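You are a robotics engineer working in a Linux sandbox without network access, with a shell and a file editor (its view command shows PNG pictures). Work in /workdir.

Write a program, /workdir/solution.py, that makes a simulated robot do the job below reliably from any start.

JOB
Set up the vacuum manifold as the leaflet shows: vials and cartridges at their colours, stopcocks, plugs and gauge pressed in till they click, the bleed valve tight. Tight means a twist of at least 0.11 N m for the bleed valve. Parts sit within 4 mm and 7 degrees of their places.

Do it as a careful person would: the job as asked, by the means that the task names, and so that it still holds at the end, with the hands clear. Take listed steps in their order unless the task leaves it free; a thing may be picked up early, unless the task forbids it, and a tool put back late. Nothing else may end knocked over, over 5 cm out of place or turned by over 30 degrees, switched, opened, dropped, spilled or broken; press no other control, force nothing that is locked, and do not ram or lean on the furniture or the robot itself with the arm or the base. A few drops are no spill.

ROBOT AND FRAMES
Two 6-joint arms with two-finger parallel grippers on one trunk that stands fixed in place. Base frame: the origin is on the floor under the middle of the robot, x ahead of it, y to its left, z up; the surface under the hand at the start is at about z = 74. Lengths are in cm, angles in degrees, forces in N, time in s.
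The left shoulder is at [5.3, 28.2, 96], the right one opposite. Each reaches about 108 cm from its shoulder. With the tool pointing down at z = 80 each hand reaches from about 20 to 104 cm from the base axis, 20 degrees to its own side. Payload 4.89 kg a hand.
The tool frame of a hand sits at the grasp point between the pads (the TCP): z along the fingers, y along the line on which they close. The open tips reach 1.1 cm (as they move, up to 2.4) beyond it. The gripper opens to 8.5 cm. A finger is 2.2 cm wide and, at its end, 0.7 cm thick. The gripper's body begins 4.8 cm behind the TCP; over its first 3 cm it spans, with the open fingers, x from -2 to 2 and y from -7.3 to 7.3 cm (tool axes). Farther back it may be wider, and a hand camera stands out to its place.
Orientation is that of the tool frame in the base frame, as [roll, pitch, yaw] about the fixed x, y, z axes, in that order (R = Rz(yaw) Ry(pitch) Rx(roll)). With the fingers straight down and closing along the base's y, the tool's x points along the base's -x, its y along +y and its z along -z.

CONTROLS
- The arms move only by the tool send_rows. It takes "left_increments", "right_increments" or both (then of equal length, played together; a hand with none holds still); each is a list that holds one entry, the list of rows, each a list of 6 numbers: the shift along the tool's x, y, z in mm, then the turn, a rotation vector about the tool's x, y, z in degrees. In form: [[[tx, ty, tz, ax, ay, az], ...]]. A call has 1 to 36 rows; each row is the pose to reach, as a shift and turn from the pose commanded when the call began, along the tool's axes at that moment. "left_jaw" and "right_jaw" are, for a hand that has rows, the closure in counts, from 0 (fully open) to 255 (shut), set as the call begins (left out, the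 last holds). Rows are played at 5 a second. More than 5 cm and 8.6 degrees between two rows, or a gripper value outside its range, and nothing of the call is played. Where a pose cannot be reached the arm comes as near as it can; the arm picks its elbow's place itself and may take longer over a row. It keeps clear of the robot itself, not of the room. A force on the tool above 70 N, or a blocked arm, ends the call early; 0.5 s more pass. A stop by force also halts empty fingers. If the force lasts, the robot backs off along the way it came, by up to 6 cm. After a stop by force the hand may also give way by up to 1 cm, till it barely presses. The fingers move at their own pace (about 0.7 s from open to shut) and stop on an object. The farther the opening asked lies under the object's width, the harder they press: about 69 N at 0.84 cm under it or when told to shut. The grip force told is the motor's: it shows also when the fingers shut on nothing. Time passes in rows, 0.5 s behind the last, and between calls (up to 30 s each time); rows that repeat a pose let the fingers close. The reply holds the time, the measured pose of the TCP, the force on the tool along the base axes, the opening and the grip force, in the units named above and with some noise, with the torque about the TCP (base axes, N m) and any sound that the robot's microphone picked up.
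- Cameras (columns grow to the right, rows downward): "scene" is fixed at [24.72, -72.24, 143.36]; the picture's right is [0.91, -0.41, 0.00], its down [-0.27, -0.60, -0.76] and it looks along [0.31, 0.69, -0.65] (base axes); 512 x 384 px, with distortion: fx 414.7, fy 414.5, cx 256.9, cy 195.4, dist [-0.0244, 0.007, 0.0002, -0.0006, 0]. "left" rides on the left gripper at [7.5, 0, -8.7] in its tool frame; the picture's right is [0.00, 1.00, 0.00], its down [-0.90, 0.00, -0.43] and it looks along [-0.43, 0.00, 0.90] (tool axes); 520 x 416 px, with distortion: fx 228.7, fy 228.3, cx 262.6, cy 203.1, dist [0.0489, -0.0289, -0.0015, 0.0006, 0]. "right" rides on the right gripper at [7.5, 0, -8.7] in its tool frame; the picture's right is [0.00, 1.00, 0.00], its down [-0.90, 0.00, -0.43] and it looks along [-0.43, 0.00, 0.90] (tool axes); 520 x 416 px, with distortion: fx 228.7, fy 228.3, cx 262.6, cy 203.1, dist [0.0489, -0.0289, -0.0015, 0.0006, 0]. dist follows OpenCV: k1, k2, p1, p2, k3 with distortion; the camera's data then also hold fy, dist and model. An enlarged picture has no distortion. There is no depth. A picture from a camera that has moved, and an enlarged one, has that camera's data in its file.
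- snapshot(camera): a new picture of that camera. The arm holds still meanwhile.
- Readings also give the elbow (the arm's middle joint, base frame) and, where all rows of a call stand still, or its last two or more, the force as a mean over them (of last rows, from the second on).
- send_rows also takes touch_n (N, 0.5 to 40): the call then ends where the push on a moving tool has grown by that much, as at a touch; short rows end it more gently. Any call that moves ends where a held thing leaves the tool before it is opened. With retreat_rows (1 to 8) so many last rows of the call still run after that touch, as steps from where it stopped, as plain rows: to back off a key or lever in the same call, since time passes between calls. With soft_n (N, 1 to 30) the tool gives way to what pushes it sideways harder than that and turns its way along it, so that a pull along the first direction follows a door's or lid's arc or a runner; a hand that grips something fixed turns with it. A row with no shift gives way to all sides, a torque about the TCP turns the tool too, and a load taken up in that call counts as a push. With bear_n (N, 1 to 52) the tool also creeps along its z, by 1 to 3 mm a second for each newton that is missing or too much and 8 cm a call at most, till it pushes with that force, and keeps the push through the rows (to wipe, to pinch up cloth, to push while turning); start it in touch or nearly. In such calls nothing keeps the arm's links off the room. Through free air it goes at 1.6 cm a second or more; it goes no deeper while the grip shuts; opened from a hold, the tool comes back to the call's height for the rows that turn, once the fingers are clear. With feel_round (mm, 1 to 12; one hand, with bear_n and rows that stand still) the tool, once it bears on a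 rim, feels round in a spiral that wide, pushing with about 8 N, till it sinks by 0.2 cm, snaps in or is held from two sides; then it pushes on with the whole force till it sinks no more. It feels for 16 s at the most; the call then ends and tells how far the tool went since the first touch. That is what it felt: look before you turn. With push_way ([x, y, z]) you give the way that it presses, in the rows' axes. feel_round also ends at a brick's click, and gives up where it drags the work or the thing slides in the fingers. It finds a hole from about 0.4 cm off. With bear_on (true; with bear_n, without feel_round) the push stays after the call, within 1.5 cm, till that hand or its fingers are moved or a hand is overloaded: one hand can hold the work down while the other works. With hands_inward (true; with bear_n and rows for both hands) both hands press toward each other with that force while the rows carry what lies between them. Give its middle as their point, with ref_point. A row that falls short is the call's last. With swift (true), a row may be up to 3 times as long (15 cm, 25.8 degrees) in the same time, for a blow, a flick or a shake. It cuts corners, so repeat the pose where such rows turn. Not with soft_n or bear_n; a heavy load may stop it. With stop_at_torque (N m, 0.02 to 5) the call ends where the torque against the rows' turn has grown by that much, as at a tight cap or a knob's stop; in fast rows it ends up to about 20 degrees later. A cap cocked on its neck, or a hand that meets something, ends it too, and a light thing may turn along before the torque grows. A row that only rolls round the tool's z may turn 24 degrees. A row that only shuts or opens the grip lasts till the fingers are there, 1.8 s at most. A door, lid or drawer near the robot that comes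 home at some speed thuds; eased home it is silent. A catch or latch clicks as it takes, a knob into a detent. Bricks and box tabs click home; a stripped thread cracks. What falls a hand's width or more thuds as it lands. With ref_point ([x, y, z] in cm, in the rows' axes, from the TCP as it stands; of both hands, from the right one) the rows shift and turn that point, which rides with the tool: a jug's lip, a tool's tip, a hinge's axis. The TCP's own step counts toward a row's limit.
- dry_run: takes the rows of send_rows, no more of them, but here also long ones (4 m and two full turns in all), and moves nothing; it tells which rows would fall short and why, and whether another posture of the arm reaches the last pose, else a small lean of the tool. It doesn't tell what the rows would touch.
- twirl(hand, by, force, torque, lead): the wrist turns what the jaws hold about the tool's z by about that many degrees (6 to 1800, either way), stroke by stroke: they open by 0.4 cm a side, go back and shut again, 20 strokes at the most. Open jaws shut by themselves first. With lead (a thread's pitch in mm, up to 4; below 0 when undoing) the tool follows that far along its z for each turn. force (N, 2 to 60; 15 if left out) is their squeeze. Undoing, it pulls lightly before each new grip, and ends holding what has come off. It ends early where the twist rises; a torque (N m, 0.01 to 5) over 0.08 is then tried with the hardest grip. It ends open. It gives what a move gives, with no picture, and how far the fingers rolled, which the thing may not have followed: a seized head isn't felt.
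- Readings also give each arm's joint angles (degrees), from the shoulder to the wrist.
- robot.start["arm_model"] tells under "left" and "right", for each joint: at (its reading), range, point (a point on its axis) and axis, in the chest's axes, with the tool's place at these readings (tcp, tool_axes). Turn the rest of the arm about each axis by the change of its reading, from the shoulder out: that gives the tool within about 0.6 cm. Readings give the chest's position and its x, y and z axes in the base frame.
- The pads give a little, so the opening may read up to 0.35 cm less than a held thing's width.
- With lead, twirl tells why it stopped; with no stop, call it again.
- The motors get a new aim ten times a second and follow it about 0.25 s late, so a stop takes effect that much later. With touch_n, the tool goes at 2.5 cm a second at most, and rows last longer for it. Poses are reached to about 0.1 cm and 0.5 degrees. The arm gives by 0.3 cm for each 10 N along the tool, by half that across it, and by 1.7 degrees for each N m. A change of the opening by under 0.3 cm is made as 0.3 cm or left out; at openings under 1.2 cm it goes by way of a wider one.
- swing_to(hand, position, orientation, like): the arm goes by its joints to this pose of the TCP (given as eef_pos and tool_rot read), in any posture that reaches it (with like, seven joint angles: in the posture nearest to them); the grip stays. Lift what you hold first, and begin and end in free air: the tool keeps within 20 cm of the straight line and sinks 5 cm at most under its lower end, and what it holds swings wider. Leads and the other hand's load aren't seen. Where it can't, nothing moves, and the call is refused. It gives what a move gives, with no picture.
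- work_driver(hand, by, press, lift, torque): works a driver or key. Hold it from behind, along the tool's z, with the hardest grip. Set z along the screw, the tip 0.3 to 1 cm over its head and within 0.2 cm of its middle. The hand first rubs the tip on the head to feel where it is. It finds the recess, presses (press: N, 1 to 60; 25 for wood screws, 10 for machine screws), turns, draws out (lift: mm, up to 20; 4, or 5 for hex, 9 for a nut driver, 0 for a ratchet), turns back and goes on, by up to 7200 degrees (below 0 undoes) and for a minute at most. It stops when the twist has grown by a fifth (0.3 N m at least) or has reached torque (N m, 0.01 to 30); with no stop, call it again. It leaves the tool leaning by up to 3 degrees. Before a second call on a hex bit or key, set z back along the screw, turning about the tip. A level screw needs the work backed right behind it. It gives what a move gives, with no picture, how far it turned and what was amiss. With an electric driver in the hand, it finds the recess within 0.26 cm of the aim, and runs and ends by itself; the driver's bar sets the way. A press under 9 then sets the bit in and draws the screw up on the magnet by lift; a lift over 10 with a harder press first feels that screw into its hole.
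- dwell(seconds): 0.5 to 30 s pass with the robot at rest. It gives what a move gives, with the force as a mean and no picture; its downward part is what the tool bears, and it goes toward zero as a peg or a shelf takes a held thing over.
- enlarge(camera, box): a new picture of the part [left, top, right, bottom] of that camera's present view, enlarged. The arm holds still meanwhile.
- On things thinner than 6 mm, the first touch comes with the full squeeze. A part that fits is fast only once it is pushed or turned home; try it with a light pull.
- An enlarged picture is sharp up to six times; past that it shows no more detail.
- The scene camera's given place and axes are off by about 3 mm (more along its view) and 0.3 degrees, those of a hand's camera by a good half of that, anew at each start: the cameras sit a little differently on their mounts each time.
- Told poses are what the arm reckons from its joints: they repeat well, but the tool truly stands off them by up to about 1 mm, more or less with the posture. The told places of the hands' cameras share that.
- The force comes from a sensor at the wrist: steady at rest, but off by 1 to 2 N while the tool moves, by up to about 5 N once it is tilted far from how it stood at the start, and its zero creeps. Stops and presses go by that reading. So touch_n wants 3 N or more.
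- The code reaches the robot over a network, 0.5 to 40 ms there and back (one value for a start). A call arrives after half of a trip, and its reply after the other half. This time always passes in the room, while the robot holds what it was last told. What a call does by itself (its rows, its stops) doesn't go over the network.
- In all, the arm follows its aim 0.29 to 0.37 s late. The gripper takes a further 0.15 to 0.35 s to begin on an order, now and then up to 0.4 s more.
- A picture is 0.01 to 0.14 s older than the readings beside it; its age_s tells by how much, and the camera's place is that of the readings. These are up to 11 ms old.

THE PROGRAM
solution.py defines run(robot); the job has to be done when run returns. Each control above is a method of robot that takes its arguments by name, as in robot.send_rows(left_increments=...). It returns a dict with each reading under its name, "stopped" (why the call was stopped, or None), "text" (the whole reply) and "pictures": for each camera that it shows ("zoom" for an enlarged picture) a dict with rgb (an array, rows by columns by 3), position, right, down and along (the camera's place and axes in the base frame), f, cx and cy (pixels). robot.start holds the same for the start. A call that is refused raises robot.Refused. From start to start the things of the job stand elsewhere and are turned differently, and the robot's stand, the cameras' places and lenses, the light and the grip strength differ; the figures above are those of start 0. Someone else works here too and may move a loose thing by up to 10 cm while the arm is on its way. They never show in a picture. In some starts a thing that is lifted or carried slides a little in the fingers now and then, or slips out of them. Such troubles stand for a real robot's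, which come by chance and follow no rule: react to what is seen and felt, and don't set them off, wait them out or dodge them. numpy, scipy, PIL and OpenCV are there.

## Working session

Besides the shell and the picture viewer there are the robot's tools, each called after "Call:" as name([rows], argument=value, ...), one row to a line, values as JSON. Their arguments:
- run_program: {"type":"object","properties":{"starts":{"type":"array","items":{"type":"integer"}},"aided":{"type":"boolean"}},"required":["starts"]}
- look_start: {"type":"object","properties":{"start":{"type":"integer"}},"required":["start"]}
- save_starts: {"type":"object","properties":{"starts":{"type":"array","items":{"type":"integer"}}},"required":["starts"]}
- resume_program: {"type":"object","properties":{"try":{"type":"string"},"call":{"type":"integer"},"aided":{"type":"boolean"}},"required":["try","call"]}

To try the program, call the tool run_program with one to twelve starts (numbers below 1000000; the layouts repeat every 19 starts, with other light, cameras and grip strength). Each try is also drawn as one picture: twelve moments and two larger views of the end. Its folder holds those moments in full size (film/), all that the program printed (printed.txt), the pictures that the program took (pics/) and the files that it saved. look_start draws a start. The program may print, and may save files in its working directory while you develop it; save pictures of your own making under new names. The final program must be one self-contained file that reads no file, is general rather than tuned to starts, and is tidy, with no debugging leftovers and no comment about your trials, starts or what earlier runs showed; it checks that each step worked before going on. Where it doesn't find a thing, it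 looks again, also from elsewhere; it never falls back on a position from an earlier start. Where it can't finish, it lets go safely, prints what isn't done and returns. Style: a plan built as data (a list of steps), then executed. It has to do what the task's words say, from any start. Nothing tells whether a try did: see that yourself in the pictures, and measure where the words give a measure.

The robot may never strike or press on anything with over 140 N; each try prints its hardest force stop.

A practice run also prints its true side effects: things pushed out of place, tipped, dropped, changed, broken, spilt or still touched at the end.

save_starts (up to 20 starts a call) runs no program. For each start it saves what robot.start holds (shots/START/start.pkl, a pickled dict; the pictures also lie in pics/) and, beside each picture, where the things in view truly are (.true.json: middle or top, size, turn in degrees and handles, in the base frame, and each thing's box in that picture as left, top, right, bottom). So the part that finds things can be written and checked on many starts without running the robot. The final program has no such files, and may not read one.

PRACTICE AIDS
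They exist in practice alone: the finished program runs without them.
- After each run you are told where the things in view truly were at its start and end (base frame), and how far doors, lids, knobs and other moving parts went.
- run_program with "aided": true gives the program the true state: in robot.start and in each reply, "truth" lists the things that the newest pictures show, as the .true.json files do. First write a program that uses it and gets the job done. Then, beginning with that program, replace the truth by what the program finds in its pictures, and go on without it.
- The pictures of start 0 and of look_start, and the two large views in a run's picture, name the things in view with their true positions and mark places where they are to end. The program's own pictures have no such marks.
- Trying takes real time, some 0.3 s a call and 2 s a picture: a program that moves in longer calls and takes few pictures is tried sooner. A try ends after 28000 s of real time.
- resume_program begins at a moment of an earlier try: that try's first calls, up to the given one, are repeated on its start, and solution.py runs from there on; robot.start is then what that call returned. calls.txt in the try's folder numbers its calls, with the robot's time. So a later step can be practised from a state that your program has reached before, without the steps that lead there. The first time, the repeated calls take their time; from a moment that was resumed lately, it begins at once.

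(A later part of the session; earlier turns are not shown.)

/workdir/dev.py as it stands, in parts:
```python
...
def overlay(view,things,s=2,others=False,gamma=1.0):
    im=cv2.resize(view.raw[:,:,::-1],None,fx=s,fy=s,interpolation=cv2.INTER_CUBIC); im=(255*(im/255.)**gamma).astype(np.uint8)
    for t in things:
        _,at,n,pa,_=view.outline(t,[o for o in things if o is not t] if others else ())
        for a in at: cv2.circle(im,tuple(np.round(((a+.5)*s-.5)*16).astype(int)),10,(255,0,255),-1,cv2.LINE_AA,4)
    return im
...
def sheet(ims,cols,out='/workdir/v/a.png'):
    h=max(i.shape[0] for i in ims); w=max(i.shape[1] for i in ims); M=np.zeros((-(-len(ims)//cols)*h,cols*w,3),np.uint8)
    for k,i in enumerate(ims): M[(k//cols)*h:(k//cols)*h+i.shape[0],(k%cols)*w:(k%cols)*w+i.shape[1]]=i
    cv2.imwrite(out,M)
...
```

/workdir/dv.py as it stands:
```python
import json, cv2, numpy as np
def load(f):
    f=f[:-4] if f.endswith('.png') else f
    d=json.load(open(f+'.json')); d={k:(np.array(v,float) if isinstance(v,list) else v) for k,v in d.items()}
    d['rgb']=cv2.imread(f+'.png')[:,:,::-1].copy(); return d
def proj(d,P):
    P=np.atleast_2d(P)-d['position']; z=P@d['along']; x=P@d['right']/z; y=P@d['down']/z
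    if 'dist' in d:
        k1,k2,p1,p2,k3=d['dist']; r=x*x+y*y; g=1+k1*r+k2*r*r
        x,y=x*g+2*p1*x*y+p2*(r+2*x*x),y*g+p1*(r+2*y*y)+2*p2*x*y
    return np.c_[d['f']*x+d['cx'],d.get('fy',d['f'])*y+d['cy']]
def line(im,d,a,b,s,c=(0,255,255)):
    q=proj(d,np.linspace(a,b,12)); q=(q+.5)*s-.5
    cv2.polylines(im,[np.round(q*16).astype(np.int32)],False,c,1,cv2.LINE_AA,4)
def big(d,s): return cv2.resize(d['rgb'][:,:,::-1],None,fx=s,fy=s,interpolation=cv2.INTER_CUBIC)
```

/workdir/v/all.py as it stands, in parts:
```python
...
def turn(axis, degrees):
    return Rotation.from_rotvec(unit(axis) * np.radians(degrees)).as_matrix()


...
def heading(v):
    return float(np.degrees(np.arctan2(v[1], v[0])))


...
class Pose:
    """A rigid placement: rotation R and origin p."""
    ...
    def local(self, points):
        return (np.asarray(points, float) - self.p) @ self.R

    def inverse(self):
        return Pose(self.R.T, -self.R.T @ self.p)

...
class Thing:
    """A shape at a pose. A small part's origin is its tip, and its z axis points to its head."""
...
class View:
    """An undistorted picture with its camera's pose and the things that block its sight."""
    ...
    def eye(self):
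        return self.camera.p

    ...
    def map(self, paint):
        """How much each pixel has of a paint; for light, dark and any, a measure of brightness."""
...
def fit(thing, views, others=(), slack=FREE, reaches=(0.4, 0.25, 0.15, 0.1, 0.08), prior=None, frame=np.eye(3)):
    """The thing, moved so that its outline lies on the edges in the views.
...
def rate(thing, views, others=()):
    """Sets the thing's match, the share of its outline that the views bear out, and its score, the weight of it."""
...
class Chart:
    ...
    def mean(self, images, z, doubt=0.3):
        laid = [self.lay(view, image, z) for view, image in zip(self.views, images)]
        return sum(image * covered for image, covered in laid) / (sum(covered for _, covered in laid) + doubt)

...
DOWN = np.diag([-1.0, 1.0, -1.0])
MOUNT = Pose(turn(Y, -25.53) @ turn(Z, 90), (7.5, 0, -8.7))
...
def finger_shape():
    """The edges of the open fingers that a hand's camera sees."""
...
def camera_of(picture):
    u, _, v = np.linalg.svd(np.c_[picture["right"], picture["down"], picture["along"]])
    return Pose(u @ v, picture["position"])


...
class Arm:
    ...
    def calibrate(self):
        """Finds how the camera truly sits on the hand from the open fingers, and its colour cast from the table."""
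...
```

View /workdir/v/a.png

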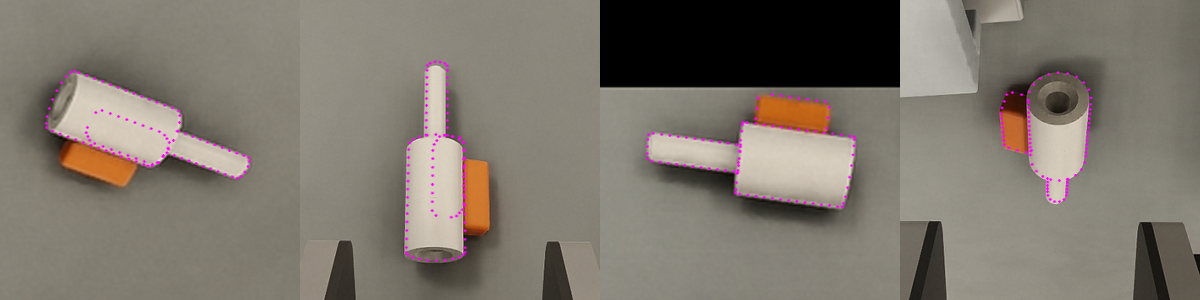

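```bash
cd /workdir && cat > t_dis2.py <<'E'
from dev import *
import pickle
ims=[]
for s in (11,0,8,3):
    d0=f'runs/011_start{s}/pics/'
    class R: start=pickle.load(open(f'shots/{s}/start.pkl','rb'))
    fs=sorted(glob.glob(d0+'*_zoom.json'))
    for side,k in (('right',0),('left',14)):
        a=Arm(R,side); q=[]
        for f in fs[k:k+2]:
            d=json.load(open(f)); d['rgb']=cv2.imread(f[:-4]+'png')[:,:,::-1].copy(); q.append(d)
        it=iter(q); a.picture=lambda box: next(it); a.calibrate()
        f=rate(Thing('fingers',MOUNT@a.mount.inverse(),finger_shape()),[View(p,MOUNT) for p in q])
        print(s,side,'told',a.told_mount.p,'cal',a.mount.p,'rot',Rotation.from_matrix(a.mount.R@a.told_mount.R.T).as_rotvec(degrees=True),'m%.2f'%f.match,'gap',a.gap)
        if side=='right' and s in (11,0): ims+=[overlay(View(p,MOUNT),[f],.7,gamma=.6) for p in q]
sheet(ims,4)
E
python3 t_dis2.py
```

```text
11 right told [ 7.64 -0.08 -8.65] cal [ 7.5   0.04 -8.69] rot [ 0.04 -0.03 -0.12] m0.98 gap 8.53
11 left told [ 7.6   0.03 -8.71] cal [ 7.77 -0.11 -8.6 ] rot [-0.08 -0.04  0.01] m0.97 gap 8.53
0 right told [ 7.64 -0.02 -8.67] cal [ 7.52 -0.   -8.55] rot [ 0.07 -0.16  0.07] m0.95 gap 8.53
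0 left told [ 7.54  0.06 -8.75] cal [ 7.51  0.06 -9.02] rot [ 0.1  -0.07  0.01] m0.98 gap 8.53
8 right told [ 7.52  0.11 -8.66] cal [ 7.7   0.14 -9.41] rot [-0.04 -0.04 -0.14] m0.90 gap 8.51
8 left told [ 7.47  0.04 -8.75] cal [ 7.62 -0.16 -8.78] rot [-0.01 -0.08 -0.1 ] m0.97 gap 8.51
3 right told [ 7.58 -0.02 -8.66] cal [ 7.51 -0.09 -8.91] rot [-0.01 -0.1  -0.04] m0.97 gap 8.53
3 left told [ 7.56  0.01 -8.75] cal [ 7.61 -0.02 -8.92] rot [ 0.05  0.03 -0.02] m0.97 gap 8.53
```

View /workdir/v/a.png

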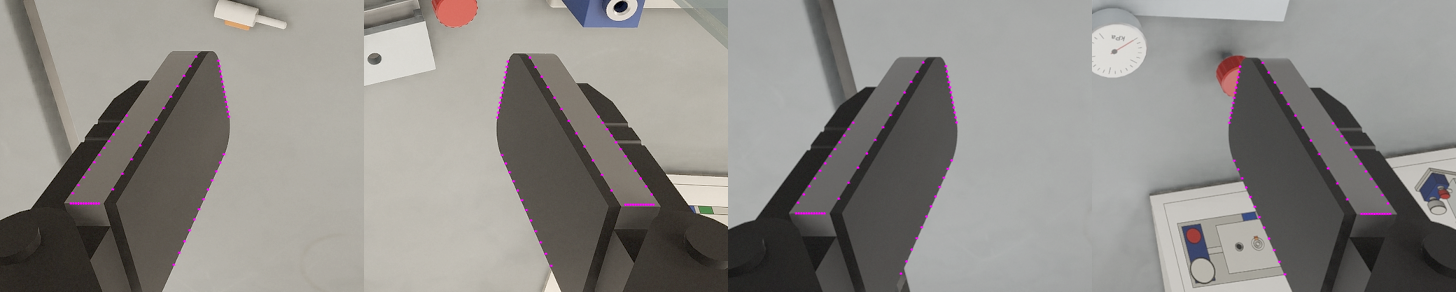

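```bash
cd /workdir && cat > t_dis3.py <<'E'
from dev import *
import pickle
for s in (11,0,8,3):
    d0=f'runs/011_start{s}/pics/'
    st=pickle.load(open(f'shots/{s}/start.pkl','rb'))
    fs=sorted(glob.glob(d0+'*_zoom.json'))
    P=[(56,-40,104)]*2+[(x,-y,104.5) for row,y in enumerate((48,28,8)) for x in (42,56,70,83)[::-1 if row%2 else 1]]
    M=np.array([Pose(DOWN,p).local(json.load(open(f))['position']) for f,p in zip(fs,P)])
    Rm=np.array([Rotation.from_matrix(DOWN.T@camera_of(json.load(open(f))).R@MOUNT.R.T).as_rotvec(degrees=True) for f in fs[:14]])
    class R: start=st
    a=Arm(R,'right'); d=json.load(open(d0+'000_right.json'))
    print(s,'zoom mean',M.mean(0),'sd',M.std(0),'rot',Rm.mean(0),Rm.std(0),'| start',a.told_mount.p,Rotation.from_matrix(a.told_mount.R@MOUNT.R.T).as_rotvec(degrees=True),st['right_eef_pos'],st['right_tool_rot'],d['position'],st['pictures']['right']['position'])
E
python3 t_dis3.py
```

```text
11 zoom mean [ 7.64 -0.06 -8.64] sd [0.03 0.03 0.03] rot [0.02 0.03 0.05] [0.01 0.01 0.01] | start [ 7.64 -0.08 -8.65] [0.02 0.04 0.06] [51.92, -21.14, 104.94] [-180.0, 0.0, -180.0] [44.28, -21.22, 113.59] [ 44.28 -21.22 113.59]
0 zoom mean [ 7.62 -0.02 -8.67] sd [0.04 0.03 0.02] rot [-0.06  0.16 -0.1 ] [0.02 0.01 0.01] | start [ 7.64 -0.02 -8.67] [-0.06  0.16 -0.1 ] [58.01, -23.99, 107.7] [-180.0, 0.0, -180.0] [50.37, -24.01, 116.37] [ 50.37 -24.01 116.37]
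8 zoom mean [ 7.54  0.11 -8.67] sd [0.04 0.04 0.05] rot [0.05 0.05 0.11] [0.01 0.01 0.01] | start [ 7.52  0.11 -8.66] [0.04 0.04 0.12] [54.11, -14.59, 111.03] [180.0, 0.0, -180.0] [46.59, -14.48, 119.69] [ 46.59 -14.48 119.69]
3 zoom mean [ 7.6  -0.03 -8.68] sd [0.03 0.05 0.04] rot [0.01 0.03 0.01] [0.15 0.09 0.16] | start [ 7.58 -0.02 -8.66] [0.02 0.1  0.  ] [55.7, -6.12, 110.36] [179.9, 0.1, -180.0] [48.1, -6.16, 119.01] [ 48.1   -6.16 119.01]
```

```bash
cd /workdir && cat > t_dis4.py <<'E'
from dev import *
import pickle
def pic(f):
    d=json.load(open(f[:-3]+'json')); d['rgb']=cv2.imread(f)[:,:,::-1].copy(); return d
for s in map(int,sys.argv[1:]):
    fs=sorted(glob.glob(f'sv/{s}/*_zoom.png')+glob.glob(f'sv/{s}/pics/*_zoom.png'))
    class R: start=pickle.load(open(f'shots/{s}/start.pkl','rb'))
    lid=[Thing(n,Pose(r,p)) for n,r,p in pickle.load(open(f'v/all{s}.pkl','rb')) if n=='lid'][0]
    lid.pose=Pose(turn(Z,heading(lid.pose.R[:,0])),np.r_[lid.pose.p[:2],74])
    for side,k in (('right',0),('left',14)):
        a=Arm(R,side); it=iter([pic(f) for f in fs[k+1:k+3]]); a.picture=lambda box: next(it); a.calibrate()
        out=[]
        for mount in (a.told_mount,a.mount):
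            A=[];B=[];Y_=[]
            for f in fs[k+11:k+14]:
                p=pic(f); tool=camera_of(p)@a.told_mount.inverse(); v=View(p,tool@mount)
                t=fit(lid,[v],(),(1,1,.001,.01,.01,5),(.5,.3,.2,.1,.06,.05))
                A.append(np.c_[np.eye(2),tool.R[:2,:2]]); B.append(t.pose.p[:2]); Y_.append(t.match)
            x,res,*_=np.linalg.lstsq(np.vstack(A),np.hstack(B),rcond=None)
            out.append('%s res %.2f'%(x[2:],np.sqrt(res[0])))
        print(s,side[0],'dist %.0f'%np.linalg.norm(v.eye-lid.middle),'told',out[0],'cal',out[1],'m%.1f'%min(Y_),'calpos',a.mount.p-MOUNT.p,flush=True)
E
export OMP_NUM_THREADS=1; (python3 t_dis4.py $(seq 0 9) > v/p1.txt 2>&1 & python3 t_dis4.py $(seq 10 18) > v/p2.txt 2>&1; wait); cat v/p1.txt v/p2.txt
```

```text
0 r dist 22 told [-0.06  0.  ] res 0.04 cal [-0.21 -0.01] res 0.01 m0.9 calpos [ 0.02 -0.    0.15]
0 l dist 23 told [ 0.08 -0.04] res 0.08 cal [-0.06 -0.07] res 0.00 m0.9 calpos [ 0.01  0.06 -0.32]
1 r dist 23 told [-0.03 -0.08] res 0.00 cal [-0.02 -0.11] res 0.04 m0.8 calpos [ 0.08  0.05 -0.1 ]
1 l dist 23 told [ 0.03 -0.07] res 0.03 cal [-0.02 -0.1 ] res 0.03 m0.9 calpos [ 0.03  0.01 -0.28]
2 r dist 22 told [-0.13 -0.04] res 0.24 cal [-0.02  0.1 ] res 0.04 m0.9 calpos [-0.09  0.04  0.36]
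2 l dist 23 told [-0.04  0.11] res 0.02 cal [0.02 0.04] res 0.02 m0.9 calpos [ 0.13 -0.13 -0.17]
3 r dist 23 told [0.1  0.08] res 0.06 cal [-0.07  0.02] res 0.01 m0.9 calpos [ 0.01 -0.09 -0.21]
3 l dist 23 told [-0.08  0.03] res 0.06 cal [-0.08 -0.02] res 0.02 m0.9 calpos [ 0.11 -0.03 -0.22]
4 r dist 23 told [0.1  0.13] res 0.02 cal [-0.13 -0.01] res 0.03 m0.9 calpos [-0.07 -0.14 -0.03]
4 l dist 22 told [ 0.04 -0.05] res 0.10 cal [-0.06 -0.11] res 0.02 m0.9 calpos [-0.1  -0.01  0.19]
5 r dist 23 told [ 0.16 -0.02] res 0.05 cal [-0.07  0.  ] res 0.02 m0.9 calpos [-0.09  0.04 -0.15]
5 l dist 23 told [-0.  -0.1] res 0.03 cal [-0.05  0.04] res 0.03 m0.9 calpos [-0.02  0.13  0.01]
6 r dist 22 told [ 0.12 -0.06] res 0.01 cal [-0.09 -0.03] res 0.01 m0.9 calpos [-0.08  0.01 -0.03]
6 l dist 22 told [-0.06 -0.1 ] res 0.15 cal [-0.05 -0.04] res 0.02 m0.9 calpos [-0.11  0.09  0.3 ]
7 r dist 23 told [0.03 0.06] res 0.14 cal [-0.1  -0.18] res 0.02 m0.9 calpos [-0.04 -0.01 -0.07]
7 l dist 23 told [-0.   -0.02] res 0.15 cal [-0.1  -0.13] res 0.02 m0.8 calpos [ 0.2   0.05 -0.52]
8 r dist 23 told [-0.06 -0.08] res 0.17 cal [ 0.04 -0.19] res 0.05 m0.8 calpos [ 0.2   0.14 -0.65]
8 l dist 23 told [-0.07  0.16] res 0.02 cal [ 0.05 -0.04] res 0.02 m0.9 calpos [ 0.12 -0.16 -0.08]
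9 r dist 23 told [0.13 0.01] res 0.23 cal [-0.12 -0.07] res 0.01 m0.9 calpos [ 0.14  0.   -0.57]
9 l dist 23 told [0.16 0.01] res 0.03 cal [-0.06 -0.09] res 0.01 m0.9 calpos [-0.13 -0.03 -0.15]
10 r dist 23 told [-0.08 -0.2 ] res 0.05 cal [ 0.04 -0.09] res 0.04 m0.9 calpos [ 0.13  0.14 -0.16]
10 l dist 22 told [-0.07  0.02] res 0.12 cal [ 0.04 -0.03] res 0.01 m0.9 calpos [-0.08 -0.02  0.25]
11 r dist 22 told [-0.  0.] res 0.01 cal [-0.17  0.11] res 0.01 m0.9 calpos [0.   0.04 0.01]
11 l dist 23 told [-0.36  0.05] res 0.08 cal [-0.16 -0.06] res 0.04 m0.9 calpos [ 0.27 -0.11  0.1 ]
12 r dist 22 told [ 0.14 -0.01] res 0.03 cal [ 0.17 -0.03] res 0.01 m0.8 calpos [-0.08 -0.03  0.08]
12 l dist 23 told [-0.28 -0.12] res 0.06 cal [0.04 0.04] res 0.01 m0.9 calpos [0.23 0.11 0.1 ]
13 r dist 22 told [ 0.24 -0.13] res 0.02 cal [ 0.02 -0.15] res 0.01 m0.9 calpos [-0.21  0.09  0.08]
13 l dist 23 told [-0.2  -0.13] res 0.01 cal [ 0.03 -0.1 ] res 0.02 m0.9 calpos [ 0.2   0.08 -0.02]
14 r dist 23 told [-0.08  0.03] res 0.05 cal [-0.15 -0.12] res 0.01 m0.9 calpos [ 0.19 -0.07 -0.26]
14 l dist 22 told [0.15 0.17] res 0.03 cal [ 0.01 -0.04] res 0.01 m0.9 calpos [-0.19 -0.16  0.11]
15 r dist 23 told [-0.05 -0.16] res 0.03 cal [-0.04  0.06] res 0.02 m0.9 calpos [ 0.12  0.11 -0.07]
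15 l dist 22 told [-0.2  -0.03] res 0.05 cal [-0.08  0.  ] res 0.01 m0.9 calpos [0.14 0.01 0.1 ]
16 r dist 23 told [ 0.15 -0.09] res 0.07 cal [-0.08 -0.17] res 0.06 m0.6 calpos [ 0.03  0.01 -0.37]
16 l dist 23 told [ 0.09 -0.12] res 0.09 cal [-0.03 -0.13] res 0.11 m0.5 calpos [-0.11  0.06 -0.12]
17 r dist 22 told [ 0.16 -0.05] res 0.02 cal [ 0.08 -0.09] res 0.02 m0.9 calpos [-0.19  0.02  0.03]
17 l dist 23 told [-0.04 -0.11] res 0.02 cal [0.13 0.01] res 0.01 m0.8 calpos [ 0.11  0.12 -0.12]
18 r dist 22 told [-0.01 -0.03] res 0.04 cal [ 0.02 -0.15] res 0.03 m0.9 calpos [0.   0.03 0.07]
18 l dist 22 told [-0.09  0.04] res 0.08 cal [ 0.08 -0.1 ] res 0.00 m0.9 calpos [ 0.03 -0.05  0.16]
```

```bash
cd /workdir && ls && wc -l src/*.py && cat mk.sh && cat src/a_shapes.py
```

```text
__pycache__
dbg.py
dev.py
dv.py
exp.py
explib.py
mk.sh
mont.py
ortho.py
pics
runs
shots
solution.py
src
start0
sv
t_big.py
t_big2.py
t_cal.py
t_cal2.py
t_dim.py
t_dim2.py
t_dis.py
t_dis2.py
t_dis3.py
t_dis4.py
t_fing.py
t_fp.py
t_g.py
t_leaf.py
t_plan.py
t_rim.py
t_small.py
t_tank.py
t_why.py
tr.py
tri.py
tune.py
v
x1.py
x2.py
xlib.py
  357 src/a_shapes.py
  175 src/b_vision.py
  240 src/c_search.py
  250 src/d_arm.py
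  177 src/e_bench.py
  159 src/f_grasp.py
  109 src/g_moves.py
  139 src/h_skills.py
  117 src/i_plan.py
 1723 total
#!/bin/bash
cd /workdir; cat src/[a-z]_*.py dbg.py "$@" > solution.py; python3 -m py_compile solution.py && echo built
"""Sets up the vacuum manifold with two arms, by the leaflet's steps.

Things are found by fitting the outlines of simple shape models to pictures of
the hand cameras. Lengths are in cm, angles in degrees, forces in N.
"""
import functools
import itertools
from collections import namedtuple

import cv2
import numpy as np
from scipy import ndimage
from scipy.spatial.transform import Rotation

# ---------------------------------------------------------------- geometry

X, Y, Z = np.eye(3)
TABLE = 74.0


def unit(v):
    v = np.asarray(v, float)
    return v / np.maximum(np.linalg.norm(v, axis=-1, keepdims=True), 1e-9)


def turn(axis, degrees):
    return Rotation.from_rotvec(unit(axis) * np.radians(degrees)).as_matrix()


def angle(a, b):
    return float(np.degrees(np.arccos(np.clip(unit(a) @ unit(b), -1, 1))))


def heading(v):
    return float(np.degrees(np.arctan2(v[1], v[0])))


def wrap(degrees):
    return (degrees + 180) % 360 - 180


def swing(a, b):
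    """The smallest rotation that takes direction a to direction b."""
    axis = np.cross(unit(a), unit(b))
    if np.linalg.norm(axis) < 1e-8:
        axis = np.cross(a, X if abs(a[0]) < 0.9 else Y)
    return turn(axis, angle(a, b))


class Pose:
    """A rigid placement: rotation R and origin p."""

    def __init__(self, R=None, p=(0, 0, 0)):
        self.R = np.eye(3) if R is None else np.asarray(R, float)
        self.p = np.asarray(p, float)

    def __matmul__(self, other):
        return Pose(self.R @ other.R, self.R @ other.p + self.p)

    def __call__(self, points):
        return np.asarray(points, float) @ self.R.T + self.p

    def local(self, points):
        return (np.asarray(points, float) - self.p) @ self.R

    def inverse(self):
        return Pose(self.R.T, -self.R.T @ self.p)

    def moved(self, shift):
        return Pose(self.R, self.p + shift)

    def turned(self, R, about):
        return Pose(R @ self.R, R @ (self.p - about) + about)

    def toward(self, other, share):
        spin = Rotation.from_matrix(self.R.T @ other.R).as_rotvec()
        return Pose(self.R @ Rotation.from_rotvec(spin * share).as_matrix(),
                    self.p + (other.p - self.p) * share)

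    def apart(self, other):
        """Distance and angle to another pose."""
        spin = Rotation.from_matrix(self.R.T @ other.R).magnitude()
        return float(np.linalg.norm(other.p - self.p)), float(np.degrees(spin))


# ------------------------------------------------------------ shape models

COLOURS = ("red", "yellow", "green", "blue")
HUES = {"red": (358, 13), "orange": (24, 12), "yellow": (49, 12), "green": (133, 30), "blue": (224, 20)}
PAINTS = ("any", "light", "dark", "colour") + tuple(HUES)

# Paint says how a piece stands out from what is around it; None: it is not looked for.
Box = namedtuple("Box", "x y z paint")
Rod = namedtuple("Rod", "r z paint at", defaults=((0, 0),))
Band = namedtuple("Band", "r z paint at", defaults=((0, 0),))
Disc = namedtuple("Disc", "r z paint at", defaults=((0, 0),))
Patch = namedtuple("Patch", "x y z paint")


def span(half, middle=0.0):
    return middle - half, middle + half


class Shape:
    """Boxes and upright rods, with bands, discs and patches painted on them."""

    def __init__(self, pieces, step=0.25, face=None):
        self.pieces, self.step, self.face = pieces, step, face
        boxes = [p for p in pieces if isinstance(p, Box)]
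        rods = [p for p in pieces if isinstance(p, Rod)]
        self.boxes = np.array([[b.x, b.y, b.z] for b in boxes], float).reshape(-1, 3, 2)
        self.rods = np.array([[*r.at, r.r, *r.z] for r in rods], float).reshape(-1, 5)
        x, y, r, z0, z1 = self.rods.T
        ends = np.vstack([self.boxes[:, :, 0], self.boxes[:, :, 1], np.c_[x - r, y - r, z0], np.c_[x + r, y + r, z1]])
        self.low, self.high = ends.min(0), ends.max(0)
        self.middle = (self.low + self.high) / 2
        self.reach = np.linalg.norm(self.high - self.low) / 2
        self.sided = [p for p in pieces if isinstance(p, (Rod, Band)) and p.paint]
        self.holes = [p for p in pieces if isinstance(p, Disc) and p.paint == "dark"]
        self.edges = self._edges()
        cores = [np.linspace([*r.at, r.z[0] + 0.1], [*r.at, r.z[1] - 0.1], 4) for r in rods if r.z[1] - r.z[0] > 0.5]
        cores += [np.linspace(np.mean(b[:3], 1) - Y * np.ptp(b.y) * 0.45, np.mean(b[:3], 1) + Y * np.ptp(b.y) * 0.45, 9) for b in boxes]
        self.core = np.vstack(cores)
        self.hull = self.skin(0.3 if self.reach < 5 else 3.0)

    def _edges(self):
        """Points on the edges: place, tangent, the two faces' normals, paint and length."""
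        rows = []

        def add(points, tangent, face_a, face_b, paint, length, mark):
            n = len(points)
            columns = [np.broadcast_to(c, (n, 3)) for c in (points, tangent, face_a, face_b)]
            rows.append(np.column_stack(columns + [np.tile([PAINTS.index(paint), length / n, mark], (n, 1))]))

        def line(a, b, face_a, face_b, paint, mark=0):
            length = np.linalg.norm(b - a)
            n = max(2, round(length / self.step))
            add(a + np.outer((np.arange(n) + 0.5) / n, b - a), unit(b - a), face_a, face_b, paint, length, mark)

        def circle(piece, z, face, mark):
            n = max(12, round(2 * np.pi * piece.r / min(self.step, 0.3)))
            a = np.arange(n) * 2 * np.pi / n
            out = np.c_[np.cos(a), np.sin(a), np.zeros(n)]
            faces = (face, out) if isinstance(piece, Disc) else (out, face)
            add(out * piece.r + [*piece.at, z], np.cross(Z, out), *faces, piece.paint, 2 * np.pi * piece.r, mark)

        for piece in self.pieces:
            if piece.paint is None:
                continue
            if isinstance(piece, Disc):
                circle(piece, piece.z, Z, 1)
            elif isinstance(piece, (Rod, Band)):
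                for z, face in zip(piece.z, (-Z, Z)):
                    circle(piece, z, face, int(isinstance(piece, Band)))
            elif isinstance(piece, Patch):
                (x0, x1), (y0, y1) = piece.x, piece.y
                corners = np.array([[x0, y0, piece.z], [x1, y0, piece.z], [x1, y1, piece.z], [x0, y1, piece.z]], float)
                for i, out in enumerate((-Y, X, Y, -X)):
                    line(corners[i], corners[(i + 1) % 4], Z, out, piece.paint, 1)
            else:
                limits = np.array(piece[:3], float)
                for k, s, t in itertools.product(range(3), (0, 1), (0, 1)):
                    i, j = (k + 1) % 3, (k + 2) % 3
                    ends = np.zeros((2, 3))
                    ends[:, k], ends[:, i], ends[:, j] = limits[k], limits[i, s], limits[j, t]
                    line(*ends, np.eye(3)[i] * (2 * s - 1), np.eye(3)[j] * (2 * t - 1), piece.paint)
        return np.vstack(rows) if rows else np.zeros((0, 15))

    def outline(self, eye):
        """The edges seen from eye, as rows of place, tangent, outward direction, paint and length."""
        e = self.edges
        sight = unit(eye - e[:, :3])
        facing, sees_b = (sight * e[:, 6:9]).sum(1), (sight * e[:, 9:12]).sum(1) > 0
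        mark = e[:, 14] > 0
        outward = e[:, 9:12] + e[:, 6:9] * ~mark[:, None]
        lengths = e[:, 13] * np.where(mark, np.minimum(facing / 0.3, 1), 1)
        rows = [np.c_[e[:, :6], outward, e[:, 12], lengths][np.where(mark, facing > 0.08, (facing > 0) != sees_b)]]
        for piece in self.sided:
            dx, dy = eye[0] - piece.at[0], eye[1] - piece.at[1]
            distance = np.hypot(dx, dy)
            if distance > piece.r * 1.05:
                length = piece.z[1] - piece.z[0]
                n = max(2, round(length / min(self.step, 0.3)))
                a = np.repeat(np.arctan2(dy, dx) + np.arccos(piece.r / distance) * np.array([-1, 1]), n)
                side = np.zeros((2 * n, 11))
                side[:, 6], side[:, 7], side[:, 5] = np.cos(a), np.sin(a), 1
                side[:, :2] = side[:, 6:8] * piece.r + piece.at
                side[:, 2] = np.tile(piece.z[0] + (np.arange(n) + 0.5) * length / n, 2)
                side[:, 9:] = PAINTS.index(piece.paint), length / n
                rows.append(side)
        rows = np.vstack(rows)
        return rows[~self.hides(rows[:, :3], eye, -0.04)]

    def hides(self, points, eye, grow=0.0):
        """Which points the shape, grown by so much, hides from eye."""
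        ray = eye - points
        ray = np.where(np.abs(ray) < 1e-9, 1e-9, ray)[:, None]
        start = points[:, None]
        a = (self.boxes[:, :, 0] - grow - start) / ray
        b = (self.boxes[:, :, 1] + grow - start) / ray
        enter, leave = np.minimum(a, b).max(2), np.maximum(a, b).min(2)
        hidden = ((enter < leave) & (leave > 0) & (enter < 1)).any(1)
        if len(self.rods):
            off = start[..., :2] - self.rods[:, :2]
            flat = (ray[..., :2] ** 2).sum(2)
            nearest = -(off * ray[..., :2]).sum(2) / flat
            inside = nearest ** 2 - ((off ** 2).sum(2) - (self.rods[:, 2] + grow) ** 2) / flat
            half = np.sqrt(np.maximum(inside, 0))
            a = (self.rods[:, 3] - grow - start[..., 2]) / ray[..., 2]
            b = (self.rods[:, 4] + grow - start[..., 2]) / ray[..., 2]
            enter = np.maximum(nearest - half, np.minimum(a, b))
            leave = np.minimum(nearest + half, np.maximum(a, b))
            hidden |= ((enter < leave) & (leave > 0) & (enter < 1)).any(1)
        return hidden

    def distance(self, points):
        """The signed distance of points from the shape."""
        points = points[:, None]
        box = np.maximum(self.boxes[:, :, 0] - points, points - self.boxes[:, :, 1])
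        radial = np.linalg.norm(points[..., :2] - self.rods[:, :2], axis=2) - self.rods[:, 2]
        rod = np.stack([radial, np.maximum(self.rods[:, 3] - points[..., 2], points[..., 2] - self.rods[:, 4])], 2)
        solid = np.hstack([np.linalg.norm(np.maximum(d, 0), axis=2) + np.minimum(d.max(2), 0) for d in (box, rod)]).min(1)
        for hole in self.holes:
            inside = hole.r + 0.1 - np.linalg.norm(points[:, 0, :2] - hole.at, axis=1)
            solid = np.maximum(solid, np.minimum(inside, points[:, 0, 2]))
        return solid

    def skin(self, step):
        """Points all over the surface."""
        def spaced(low, high):
            return np.linspace(low, high, max(2, int(np.ceil((high - low) / step)) + 1))

        points = []
        for limits in self.boxes:
            grid = np.stack(np.meshgrid(*[spaced(*pair) for pair in limits]), 3).reshape(-1, 3)
            points.append(grid[((grid == limits[:, 0]) | (grid == limits[:, 1])).any(1)])
        for x, y, r, z0, z1 in self.rods:
            a = np.linspace(0, 2 * np.pi, max(8, int(2 * np.pi * r / step)), endpoint=False)
            points += [np.c_[x + r * np.cos(a), y + r * np.sin(a), np.full(len(a), z)] for z in spaced(z0, z1)]
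        return np.vstack(points)


PITCH = 3.2
LEAFLET_LEAN, LEAFLET_FOOT = 31, 0.75
SLOTS = (-2 * PITCH, -PITCH, PITCH, 2 * PITCH)
END_SLOTS = (-3 * PITCH, 3 * PITCH)
PLATE_TOP, TANK_TOP = 0.98, 10.0
VALVE_PORT, GAUGE_PORT = np.array([-2.8, -16.7, 5.0]), np.array([2.8, -16.7, 5.0])
LID_UNDERSIDE, LID_TOP, LID_PORT = 0.8, 1.68, 2.3
CARRIER_FLOOR, CARRIER_TOP = 0.38, 4.18


def tank_shape(tank_x=3.6, tank_y=12.2, wall=0.6, plate_x=5.22, plate_y0=-19.07, plate_y1=13.02, plate_z=PLATE_TOP,
               block_x=4.58, block_y=-16.7, block_w=1.69, block_z=4.4, port_x=2.8, port_z=5.0, port_r=0.92,
               hole_r=0.42, patch_x=-3.81, patch_y=1.2):
    pieces = [Box(span(plate_x), (plate_y0, plate_y1), (0, plate_z), None), Patch(span(plate_x), (plate_y0, plate_y1), plate_z, "light"),
              Box(span(block_x), span(block_w, block_y), (plate_z, block_z), "blue"),
              Box(span(0.5), (block_y, -tank_y), (2.2, 3.2), None)]
    for s in (-1, 1):
        pieces += [Box(span(wall / 2, s * (tank_x - wall / 2)), span(tank_y), (plate_z, TANK_TOP), None),
                   Box(span(tank_x), span(wall / 2, s * (tank_y - wall / 2)), (plate_z, TANK_TOP), None),
                   Rod(port_r, (block_z, port_z), None, (s * port_x, block_y)),
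                   Disc(port_r, port_z, "light", (s * port_x, block_y))]
    pieces += [Patch((-plate_x, patch_x), span(patch_y, y), plate_z, "colour") for y in SLOTS]
    return Shape(pieces, 0.3, Patch(span(block_x), span(block_w, block_y), block_z, "blue"))


def lid_shape(x=3.9, y=12.5, z0=LID_UNDERSIDE, z1=LID_TOP, port_z=LID_PORT, port_r=0.7, hole_r=0.26, hole_z=1.9, knob_r=0.85, knob_z=4.3):
    pieces = [Box(span(x), span(y), (z0, z1), None), Patch(span(x), span(y), z1, "light"),
              Box(span(2.9), span(11.4), (0, z0), None), Rod(knob_r, (z1, knob_z), "blue")]
    for at in SLOTS + END_SLOTS:
        pieces += [Rod(port_r, (z1, port_z), "any", (0, at))]
    return Shape(pieces, 0.6, pieces[1])


def carrier_shape(x=2.85, y=11.45, z=CARRIER_FLOOR, top_x=1.8, top_y=8.5, top_z=CARRIER_TOP, hole_r=0.97, knob_r=0.68, knob_z=8.6):
    pieces = [Box(span(x), span(y), (0, z), None), Patch(span(x), span(y), z, "light"),
              Box(span(top_x), span(top_y), (z, top_z), None), Patch(span(top_x), span(top_y), top_z, "any"),
              Rod(knob_r, (top_z, knob_z), "blue")]
    return Shape(pieces + [Disc(hole_r, top_z, "dark", (0, at)) for at in SLOTS], 0.6, pieces[1])


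def rack_shape(holes, pitch, y, top, hole_r, x=2.0, foot_x=2.79, foot_z=0.4, sheet=0.5):
    pieces = [Box(span(foot_x), span(y), (0, foot_z), None), Patch(span(foot_x), span(y), foot_z, "light"),
              Box(span(x), span(y), (top - sheet, top), None), Patch(span(x), span(y), top, "any")]
    pieces += [Box(span(x), span(0.2, s * (y - 0.2)), (foot_z, top - sheet), None) for s in (-1, 1)]
    pieces += [Disc(hole_r, top, "dark", (0, (i - (holes - 1) / 2) * pitch)) for i in range(holes)]
    return Shape(pieces, 0.6, pieces[3])


def cartridge_shape(colour, tip=1.0, r=0.78, band0=3.52, band1=6.52, flange_r=1.01, top=7.3, packing=2.4, bore=0.65):
    return Shape([Rod(0.24, (0, tip), "light"), Rod(r, (tip, packing), "light"), Rod(r, (packing, top - 0.15), None),
                  Band(r + 0.01, (band0, band1), colour), Rod(flange_r, (top - 0.15, top), "light"), Disc(bore, top, "any")])


def vial_shape(colour, r=0.87, band0=4.38, band1=7.15, top=7.4, bore=0.72):
    return Shape([Rod(r, (0, top), None), Band(r + 0.01, (band0, band1), colour), Disc(r + 0.02, top, "light"), Disc(bore, top, "any")])


def stopcock_shape(stem=2.13, stem_r=0.25, r=0.65, top=4.7, lever_x=1.23, lever_y=0.26, lever0=2.42, lever1=4.06):
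    return Shape([Rod(stem_r, (0, stem), "light"), Rod(r, (stem, top), "light"),
                  Box((0.6, lever_x), span(lever_y), (lever0, lever1), "orange")], 0.2)


def plug_shape(stem=1.22, stem_r=0.25, r=0.69, top=3.2):
    return Shape([Rod(stem_r, (0, stem), "dark"), Rod(r, (stem, top), "dark")], 0.2)


def gauge_shape(stem=1.55, stem_r=0.36, neck=2.4, neck_r=0.72, r=2.08, top=4.4, dial_r=1.93):
    return Shape([Rod(stem_r, (0, stem), "any"), Rod(neck_r, (stem, neck), "any"), Rod(r, (neck, top), "any"),
                  Disc(dial_r, top, "light"), Disc(0.15, top, "any")], 0.3)


def valve_shape(stem=1.0, stem_r=0.36, neck=1.78, neck_r=0.6, r=1.29, top=3.03):
    return Shape([Rod(stem_r, (0, stem), "any"), Rod(neck_r, (stem, neck), "any"), Rod(r, (neck, top), "red")], 0.2)


def leaflet_shape(y=21.0, z=29.7):
    sheet = Box((0, 0.3), span(y), (LEAFLET_FOOT, LEAFLET_FOOT + z), "light")
    return Shape([sheet, Box((0.02, 3), span(y - 0.1), (0, z), None)], 1.0, Patch((0.38, 0.39), span(y), 0.65, "light"))


SHAPES = {
    "leaflet": leaflet_shape(), "tank": tank_shape(), "lid": lid_shape(), "carrier": carrier_shape(),
    "vial rack": rack_shape(4, 4.4, 9.4, 3.6, 0.88), "cartridge rack": rack_shape(4, 4.4, 9.4, 1.78, 0.29),
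    "stopcock rack": rack_shape(4, 4.4, 9.4, 2.97, 0.29), "plug rack": rack_shape(2, 4.4, 5.0, 1.98, 0.29),
    "gauge rack": rack_shape(2, 6.5, 7.1, 2.2, 0.44),
    "stopcock": stopcock_shape(), "plug": plug_shape(), "gauge": gauge_shape(), "valve": valve_shape(),
    **{f"{c} cartridge": cartridge_shape(c) for c in COLOURS}, **{f"{c} vial": vial_shape(c) for c in COLOURS},
}


class Thing:
    """A shape at a pose. A small part's origin is its tip, and its z axis points to its head."""

    def __init__(self, name, pose, shape=None):
        self.name, self.pose, self.shape = name, pose, shape or SHAPES[name]
        self.kind = name.split()[-1]
        self.match = self.score = self.seen = 0.0
        self.looked_at_by = None

    def at(self, pose):
        return Thing(self.name, pose, self.shape)

    @property
    def middle(self):
        return self.pose(self.shape.middle)

    @property
    def axis(self):
        return self.pose.R[:, 2]

    def hides(self, points, eye, grow=0.0):
        return self.shape.hides(self.pose.local(points), self.pose.local(eye), grow)

    def distance(self, points):
        return self.shape.distance(self.pose.local(points))
```

```bash
cd /workdir && cat src/b_vision.py
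```

```text
# ------------------------------------------------------------------ seeing

def ramp(values, low, high):
    return np.clip((values - low) / (high - low), 0, 1)


def sample(image, at):
    """Interpolates an image at an array of (column, row) places."""
    flat = np.asarray(at, np.float32).reshape(-1, at.shape[-2], 2)
    out = cv2.remap(image, flat, None, cv2.INTER_LINEAR, borderMode=cv2.BORDER_REPLICATE)
    return out.reshape(at.shape[:-1] + image.shape[2:])


class View:
    """An undistorted picture with its camera's pose and the things that block its sight."""

    def __init__(self, picture, camera, balance=(1, 1, 1), blocks=()):
        self.picture, self.camera, self.blocks = picture, camera, list(blocks)
        self.f, self.centre = picture["f"], np.array([picture["cx"], picture["cy"]])
        self.raw, self.balance = picture["rgb"], np.float32(balance)
        self.size = np.array(self.raw.shape[1::-1])
        self.image = cv2.GaussianBlur(self.raw * self.balance / np.float32(255), (0, 0), 0.7)
        self._maps = {}

    def balanced(self, balance):
        return View(self.picture, self.camera, balance, self.blocks)

    @property
    def eye(self):
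        return self.camera.p

    def project(self, points):
        local = self.camera.local(points)
        return local[..., :2] / np.maximum(local[..., 2:], 0.1) * self.f + self.centre

    def scale(self, point):
        """Pixels for each cm at that point."""
        return self.f / max(self.camera.local(point)[2], 1.0)

    def shows(self, at, border=3):
        return ((at > border) & (at < self.size - 1 - border)).all(-1)

    def map(self, paint):
        """How much each pixel has of a paint; for light, dark and any, a measure of brightness."""
        if paint not in self._maps:
            if paint in ("any", "light", "dark"):
                value = np.log(self.image.min(2) * 0.5 + self.image.mean(2) * 0.5 + 0.04) * 2.5
                self._maps[paint] = -value if paint == "dark" else value
            else:
                hue, saturation, bright = cv2.split(cv2.cvtColor(self.image, cv2.COLOR_RGB2HSV))
                value = ramp(saturation * bright / (bright + 0.04), 0.2, 0.45)
                if paint != "colour":
                    middle, width = HUES[paint]
                    value = value * ramp(np.abs(wrap(hue - middle)), width * 1.4, width * 0.7)
                self._maps[paint] = value.astype(np.float32)
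        return self._maps[paint]

    def outline(self, thing, others=()):
        """The thing's edges in sight: points, their pixels, outward normals there, paints and lengths."""
        rows = thing.shape.outline(thing.pose.local(self.eye))
        points = thing.pose(rows[:, :3])
        at = self.project(points)
        keep = self.shows(at)
        sight = self.eye - thing.middle
        for other in itertools.chain(self.blocks, others):
            off = other.middle - thing.middle
            aside = np.linalg.norm(off - sight * np.clip(off @ sight / (sight @ sight), 0, 1))
            if aside < other.shape.reach + thing.shape.reach and keep.any():
                keep[keep] = ~other.hides(points[keep], self.eye, 0.1 if other in self.blocks else -0.03)
        rows, points, at = rows[keep], points[keep], at[keep]
        tangent = (self.project(points + 0.01 * rows[:, 3:6] @ thing.pose.R.T) - at) * 100
        outward = self.project(points + 0.01 * rows[:, 6:9] @ thing.pose.R.T) - at
        normal = unit(tangent[:, ::-1] * [1, -1])
        normal *= np.where((normal * outward).sum(1) < 0, -1, 1)[:, None]
        lengths = rows[:, 10] * np.linalg.norm(tangent, axis=1) / self.scale(thing.middle)
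        return points, at, normal, rows[:, 9].astype(int), lengths

    def contrast(self, inside, outside, paints):
        """From 0 to 1, how much the pairs of places look like the two sides of an edge of these paints."""
        result = np.zeros(inside.shape[:-1], np.float32)
        for index in np.unique(paints):
            rows, paint = paints == index, PAINTS[index]
            step = sample(self.map(paint), inside[rows]) - sample(self.map(paint), outside[rows])
            if paint in ("any", "light", "dark"):
                step = np.abs(step) if paint == "any" else np.maximum(step, -0.25 * step)
                step = step ** 2 / (step ** 2 + (0.35 if paint == "dark" else 0.22) ** 2)
            result[rows] = np.clip(step, 0, 1)
        return result

    def find_edges(self, at, normal, paints, reach):
        """Along each normal, the offset in pixels of the likeliest edge within reach, and its strength."""
        offsets = np.arange(-int(reach) - 3, int(reach) + 4, dtype=float)
        line = at[:, None] + offsets[:, None] * normal[:, None]
        beside = (normal[:, ::-1] * [1, -1])[:, None]
        profile = sum(sample(self.image, line + k * beside) for k in (-1.2, 0, 1.2)) / 3
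        slope = np.linalg.norm(profile[:, 2:] - profile[:, :-2], axis=2)
        before, here, after = slope[:, :-2], slope[:, 1:-1], slope[:, 2:]
        strength = self.contrast(line[:, :-4] - 0.5 * normal[:, None], line[:, 4:] + 0.5 * normal[:, None], paints)
        strength *= (here >= before) & (here > after)
        best = np.argmax(strength * np.sqrt(here) * np.exp(-(offsets[2:-2] / (reach + 1)) ** 2), 1)
        pick = np.arange(len(at)), best
        curve = np.minimum(before[pick] - 2 * here[pick] + after[pick], -1e-6)
        return offsets[2:-2][best] + np.clip((before[pick] - after[pick]) / (2 * curve), -0.5, 0.5), strength[pick]


FREE = (1.0, 1.0, 1.0, 20, 20, 20)
UPRIGHT = (1.0, 1.0, 1.0, 0.3, 0.3, 20)
LEVEL = (1.0, 1.0, 0.15, 0.1, 0.1, 20)


def fit(thing, views, others=(), slack=FREE, reaches=(0.4, 0.25, 0.15, 0.1, 0.08), prior=None, frame=np.eye(3)):
    """The thing, moved so that its outline lies on the edges in the views.

    slack says how far its middle may be from the prior pose along the frame's axes, and how far turned about them.
    """
    prior = prior or thing.pose
    axes = np.kron(np.eye(2), frame)
    stiffness = axes @ np.diag(1 / np.r_[slack[:3], np.radians(slack[3:])] ** 2) @ axes.T
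    for reach in reaches:
        rows, offsets, weights = [], [], []
        for view in views:
            points, at, normal, paints, lengths = view.outline(thing, others)
            if len(points) < 4:
                continue
            pixels = max(reach * view.scale(thing.middle), 1.5)
            offset, strength = view.find_edges(at, normal, paints, pixels)
            local = view.camera.local(points)
            across = np.c_[normal, -(normal * local[:, :2]).sum(1) / local[:, 2]] @ view.camera.R.T
            rows.append(np.c_[across, np.cross(points - thing.middle, across)])
            offsets.append(offset * local[:, 2] / view.f)
            weights.append(strength * lengths / (0.02 ** 2 + (0.6 * local[:, 2] / view.f) ** 2))
        if not rows:
            break
        rows, offsets, weights = np.vstack(rows), np.hstack(offsets), np.hstack(weights)
        away = np.r_[thing.middle - prior(thing.shape.middle), Rotation.from_matrix(thing.pose.R @ prior.R.T).as_rotvec()]
        step = np.zeros(6)
        for width in (0.8, 0.5, 0.35):
            weighted = rows.T * (weights / (1 + ((offsets - rows @ step) / (reach * width)) ** 2) ** 2)
            step = np.linalg.solve(weighted @ rows + stiffness, weighted @ offsets - stiffness @ away)
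        thing = thing.at(thing.pose.turned(Rotation.from_rotvec(step[3:]).as_matrix(), thing.middle).moved(step[:3]))
    return rate(thing, views, others)


def rate(thing, views, others=()):
    """Sets the thing's match, the share of its outline that the views bear out, and its score, the weight of it."""
    found = seen = whole = 0.0
    for view in views:
        whole += view.outline(thing)[4].sum()
        points, at, normal, paints, lengths = view.outline(thing, others)
        if len(points) >= 4:
            near = max(0.05 * view.scale(thing.middle), 1.1)
            offset, strength = view.find_edges(at, normal, paints, near * 1.5)
            found += (lengths * strength * np.exp(-(offset / (1.4 * near)) ** 4)).sum()
            seen += lengths.sum()
    thing.match, thing.score, thing.seen = found / max(seen, 0.55 * whole, 1.0), found - 0.3 * seen, seen
    return thing


def slide(thing, views, shifts, others=(), gap=0.14):
    """A rough score of the thing for each of these shifts."""
    scores = np.zeros(len(shifts))
    for view in views:
        points, at, normal, paints, lengths = view.outline(thing, others)
        if len(points) >= 4:
            moved = at[:, None] + (view.project(thing.middle + shifts) - view.project(thing.middle))
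            across = normal[:, None] * gap * view.scale(thing.middle)
            scores += lengths @ (view.contrast(moved - across, moved + across, paints) - 0.3)
    return scores


def grid(*ranges):
    """All combinations of the values from -half to half, for each (half, step)."""
    return np.array(list(itertools.product(*[np.arange(-half, half + 1e-6, step) for half, step in ranges])))
```

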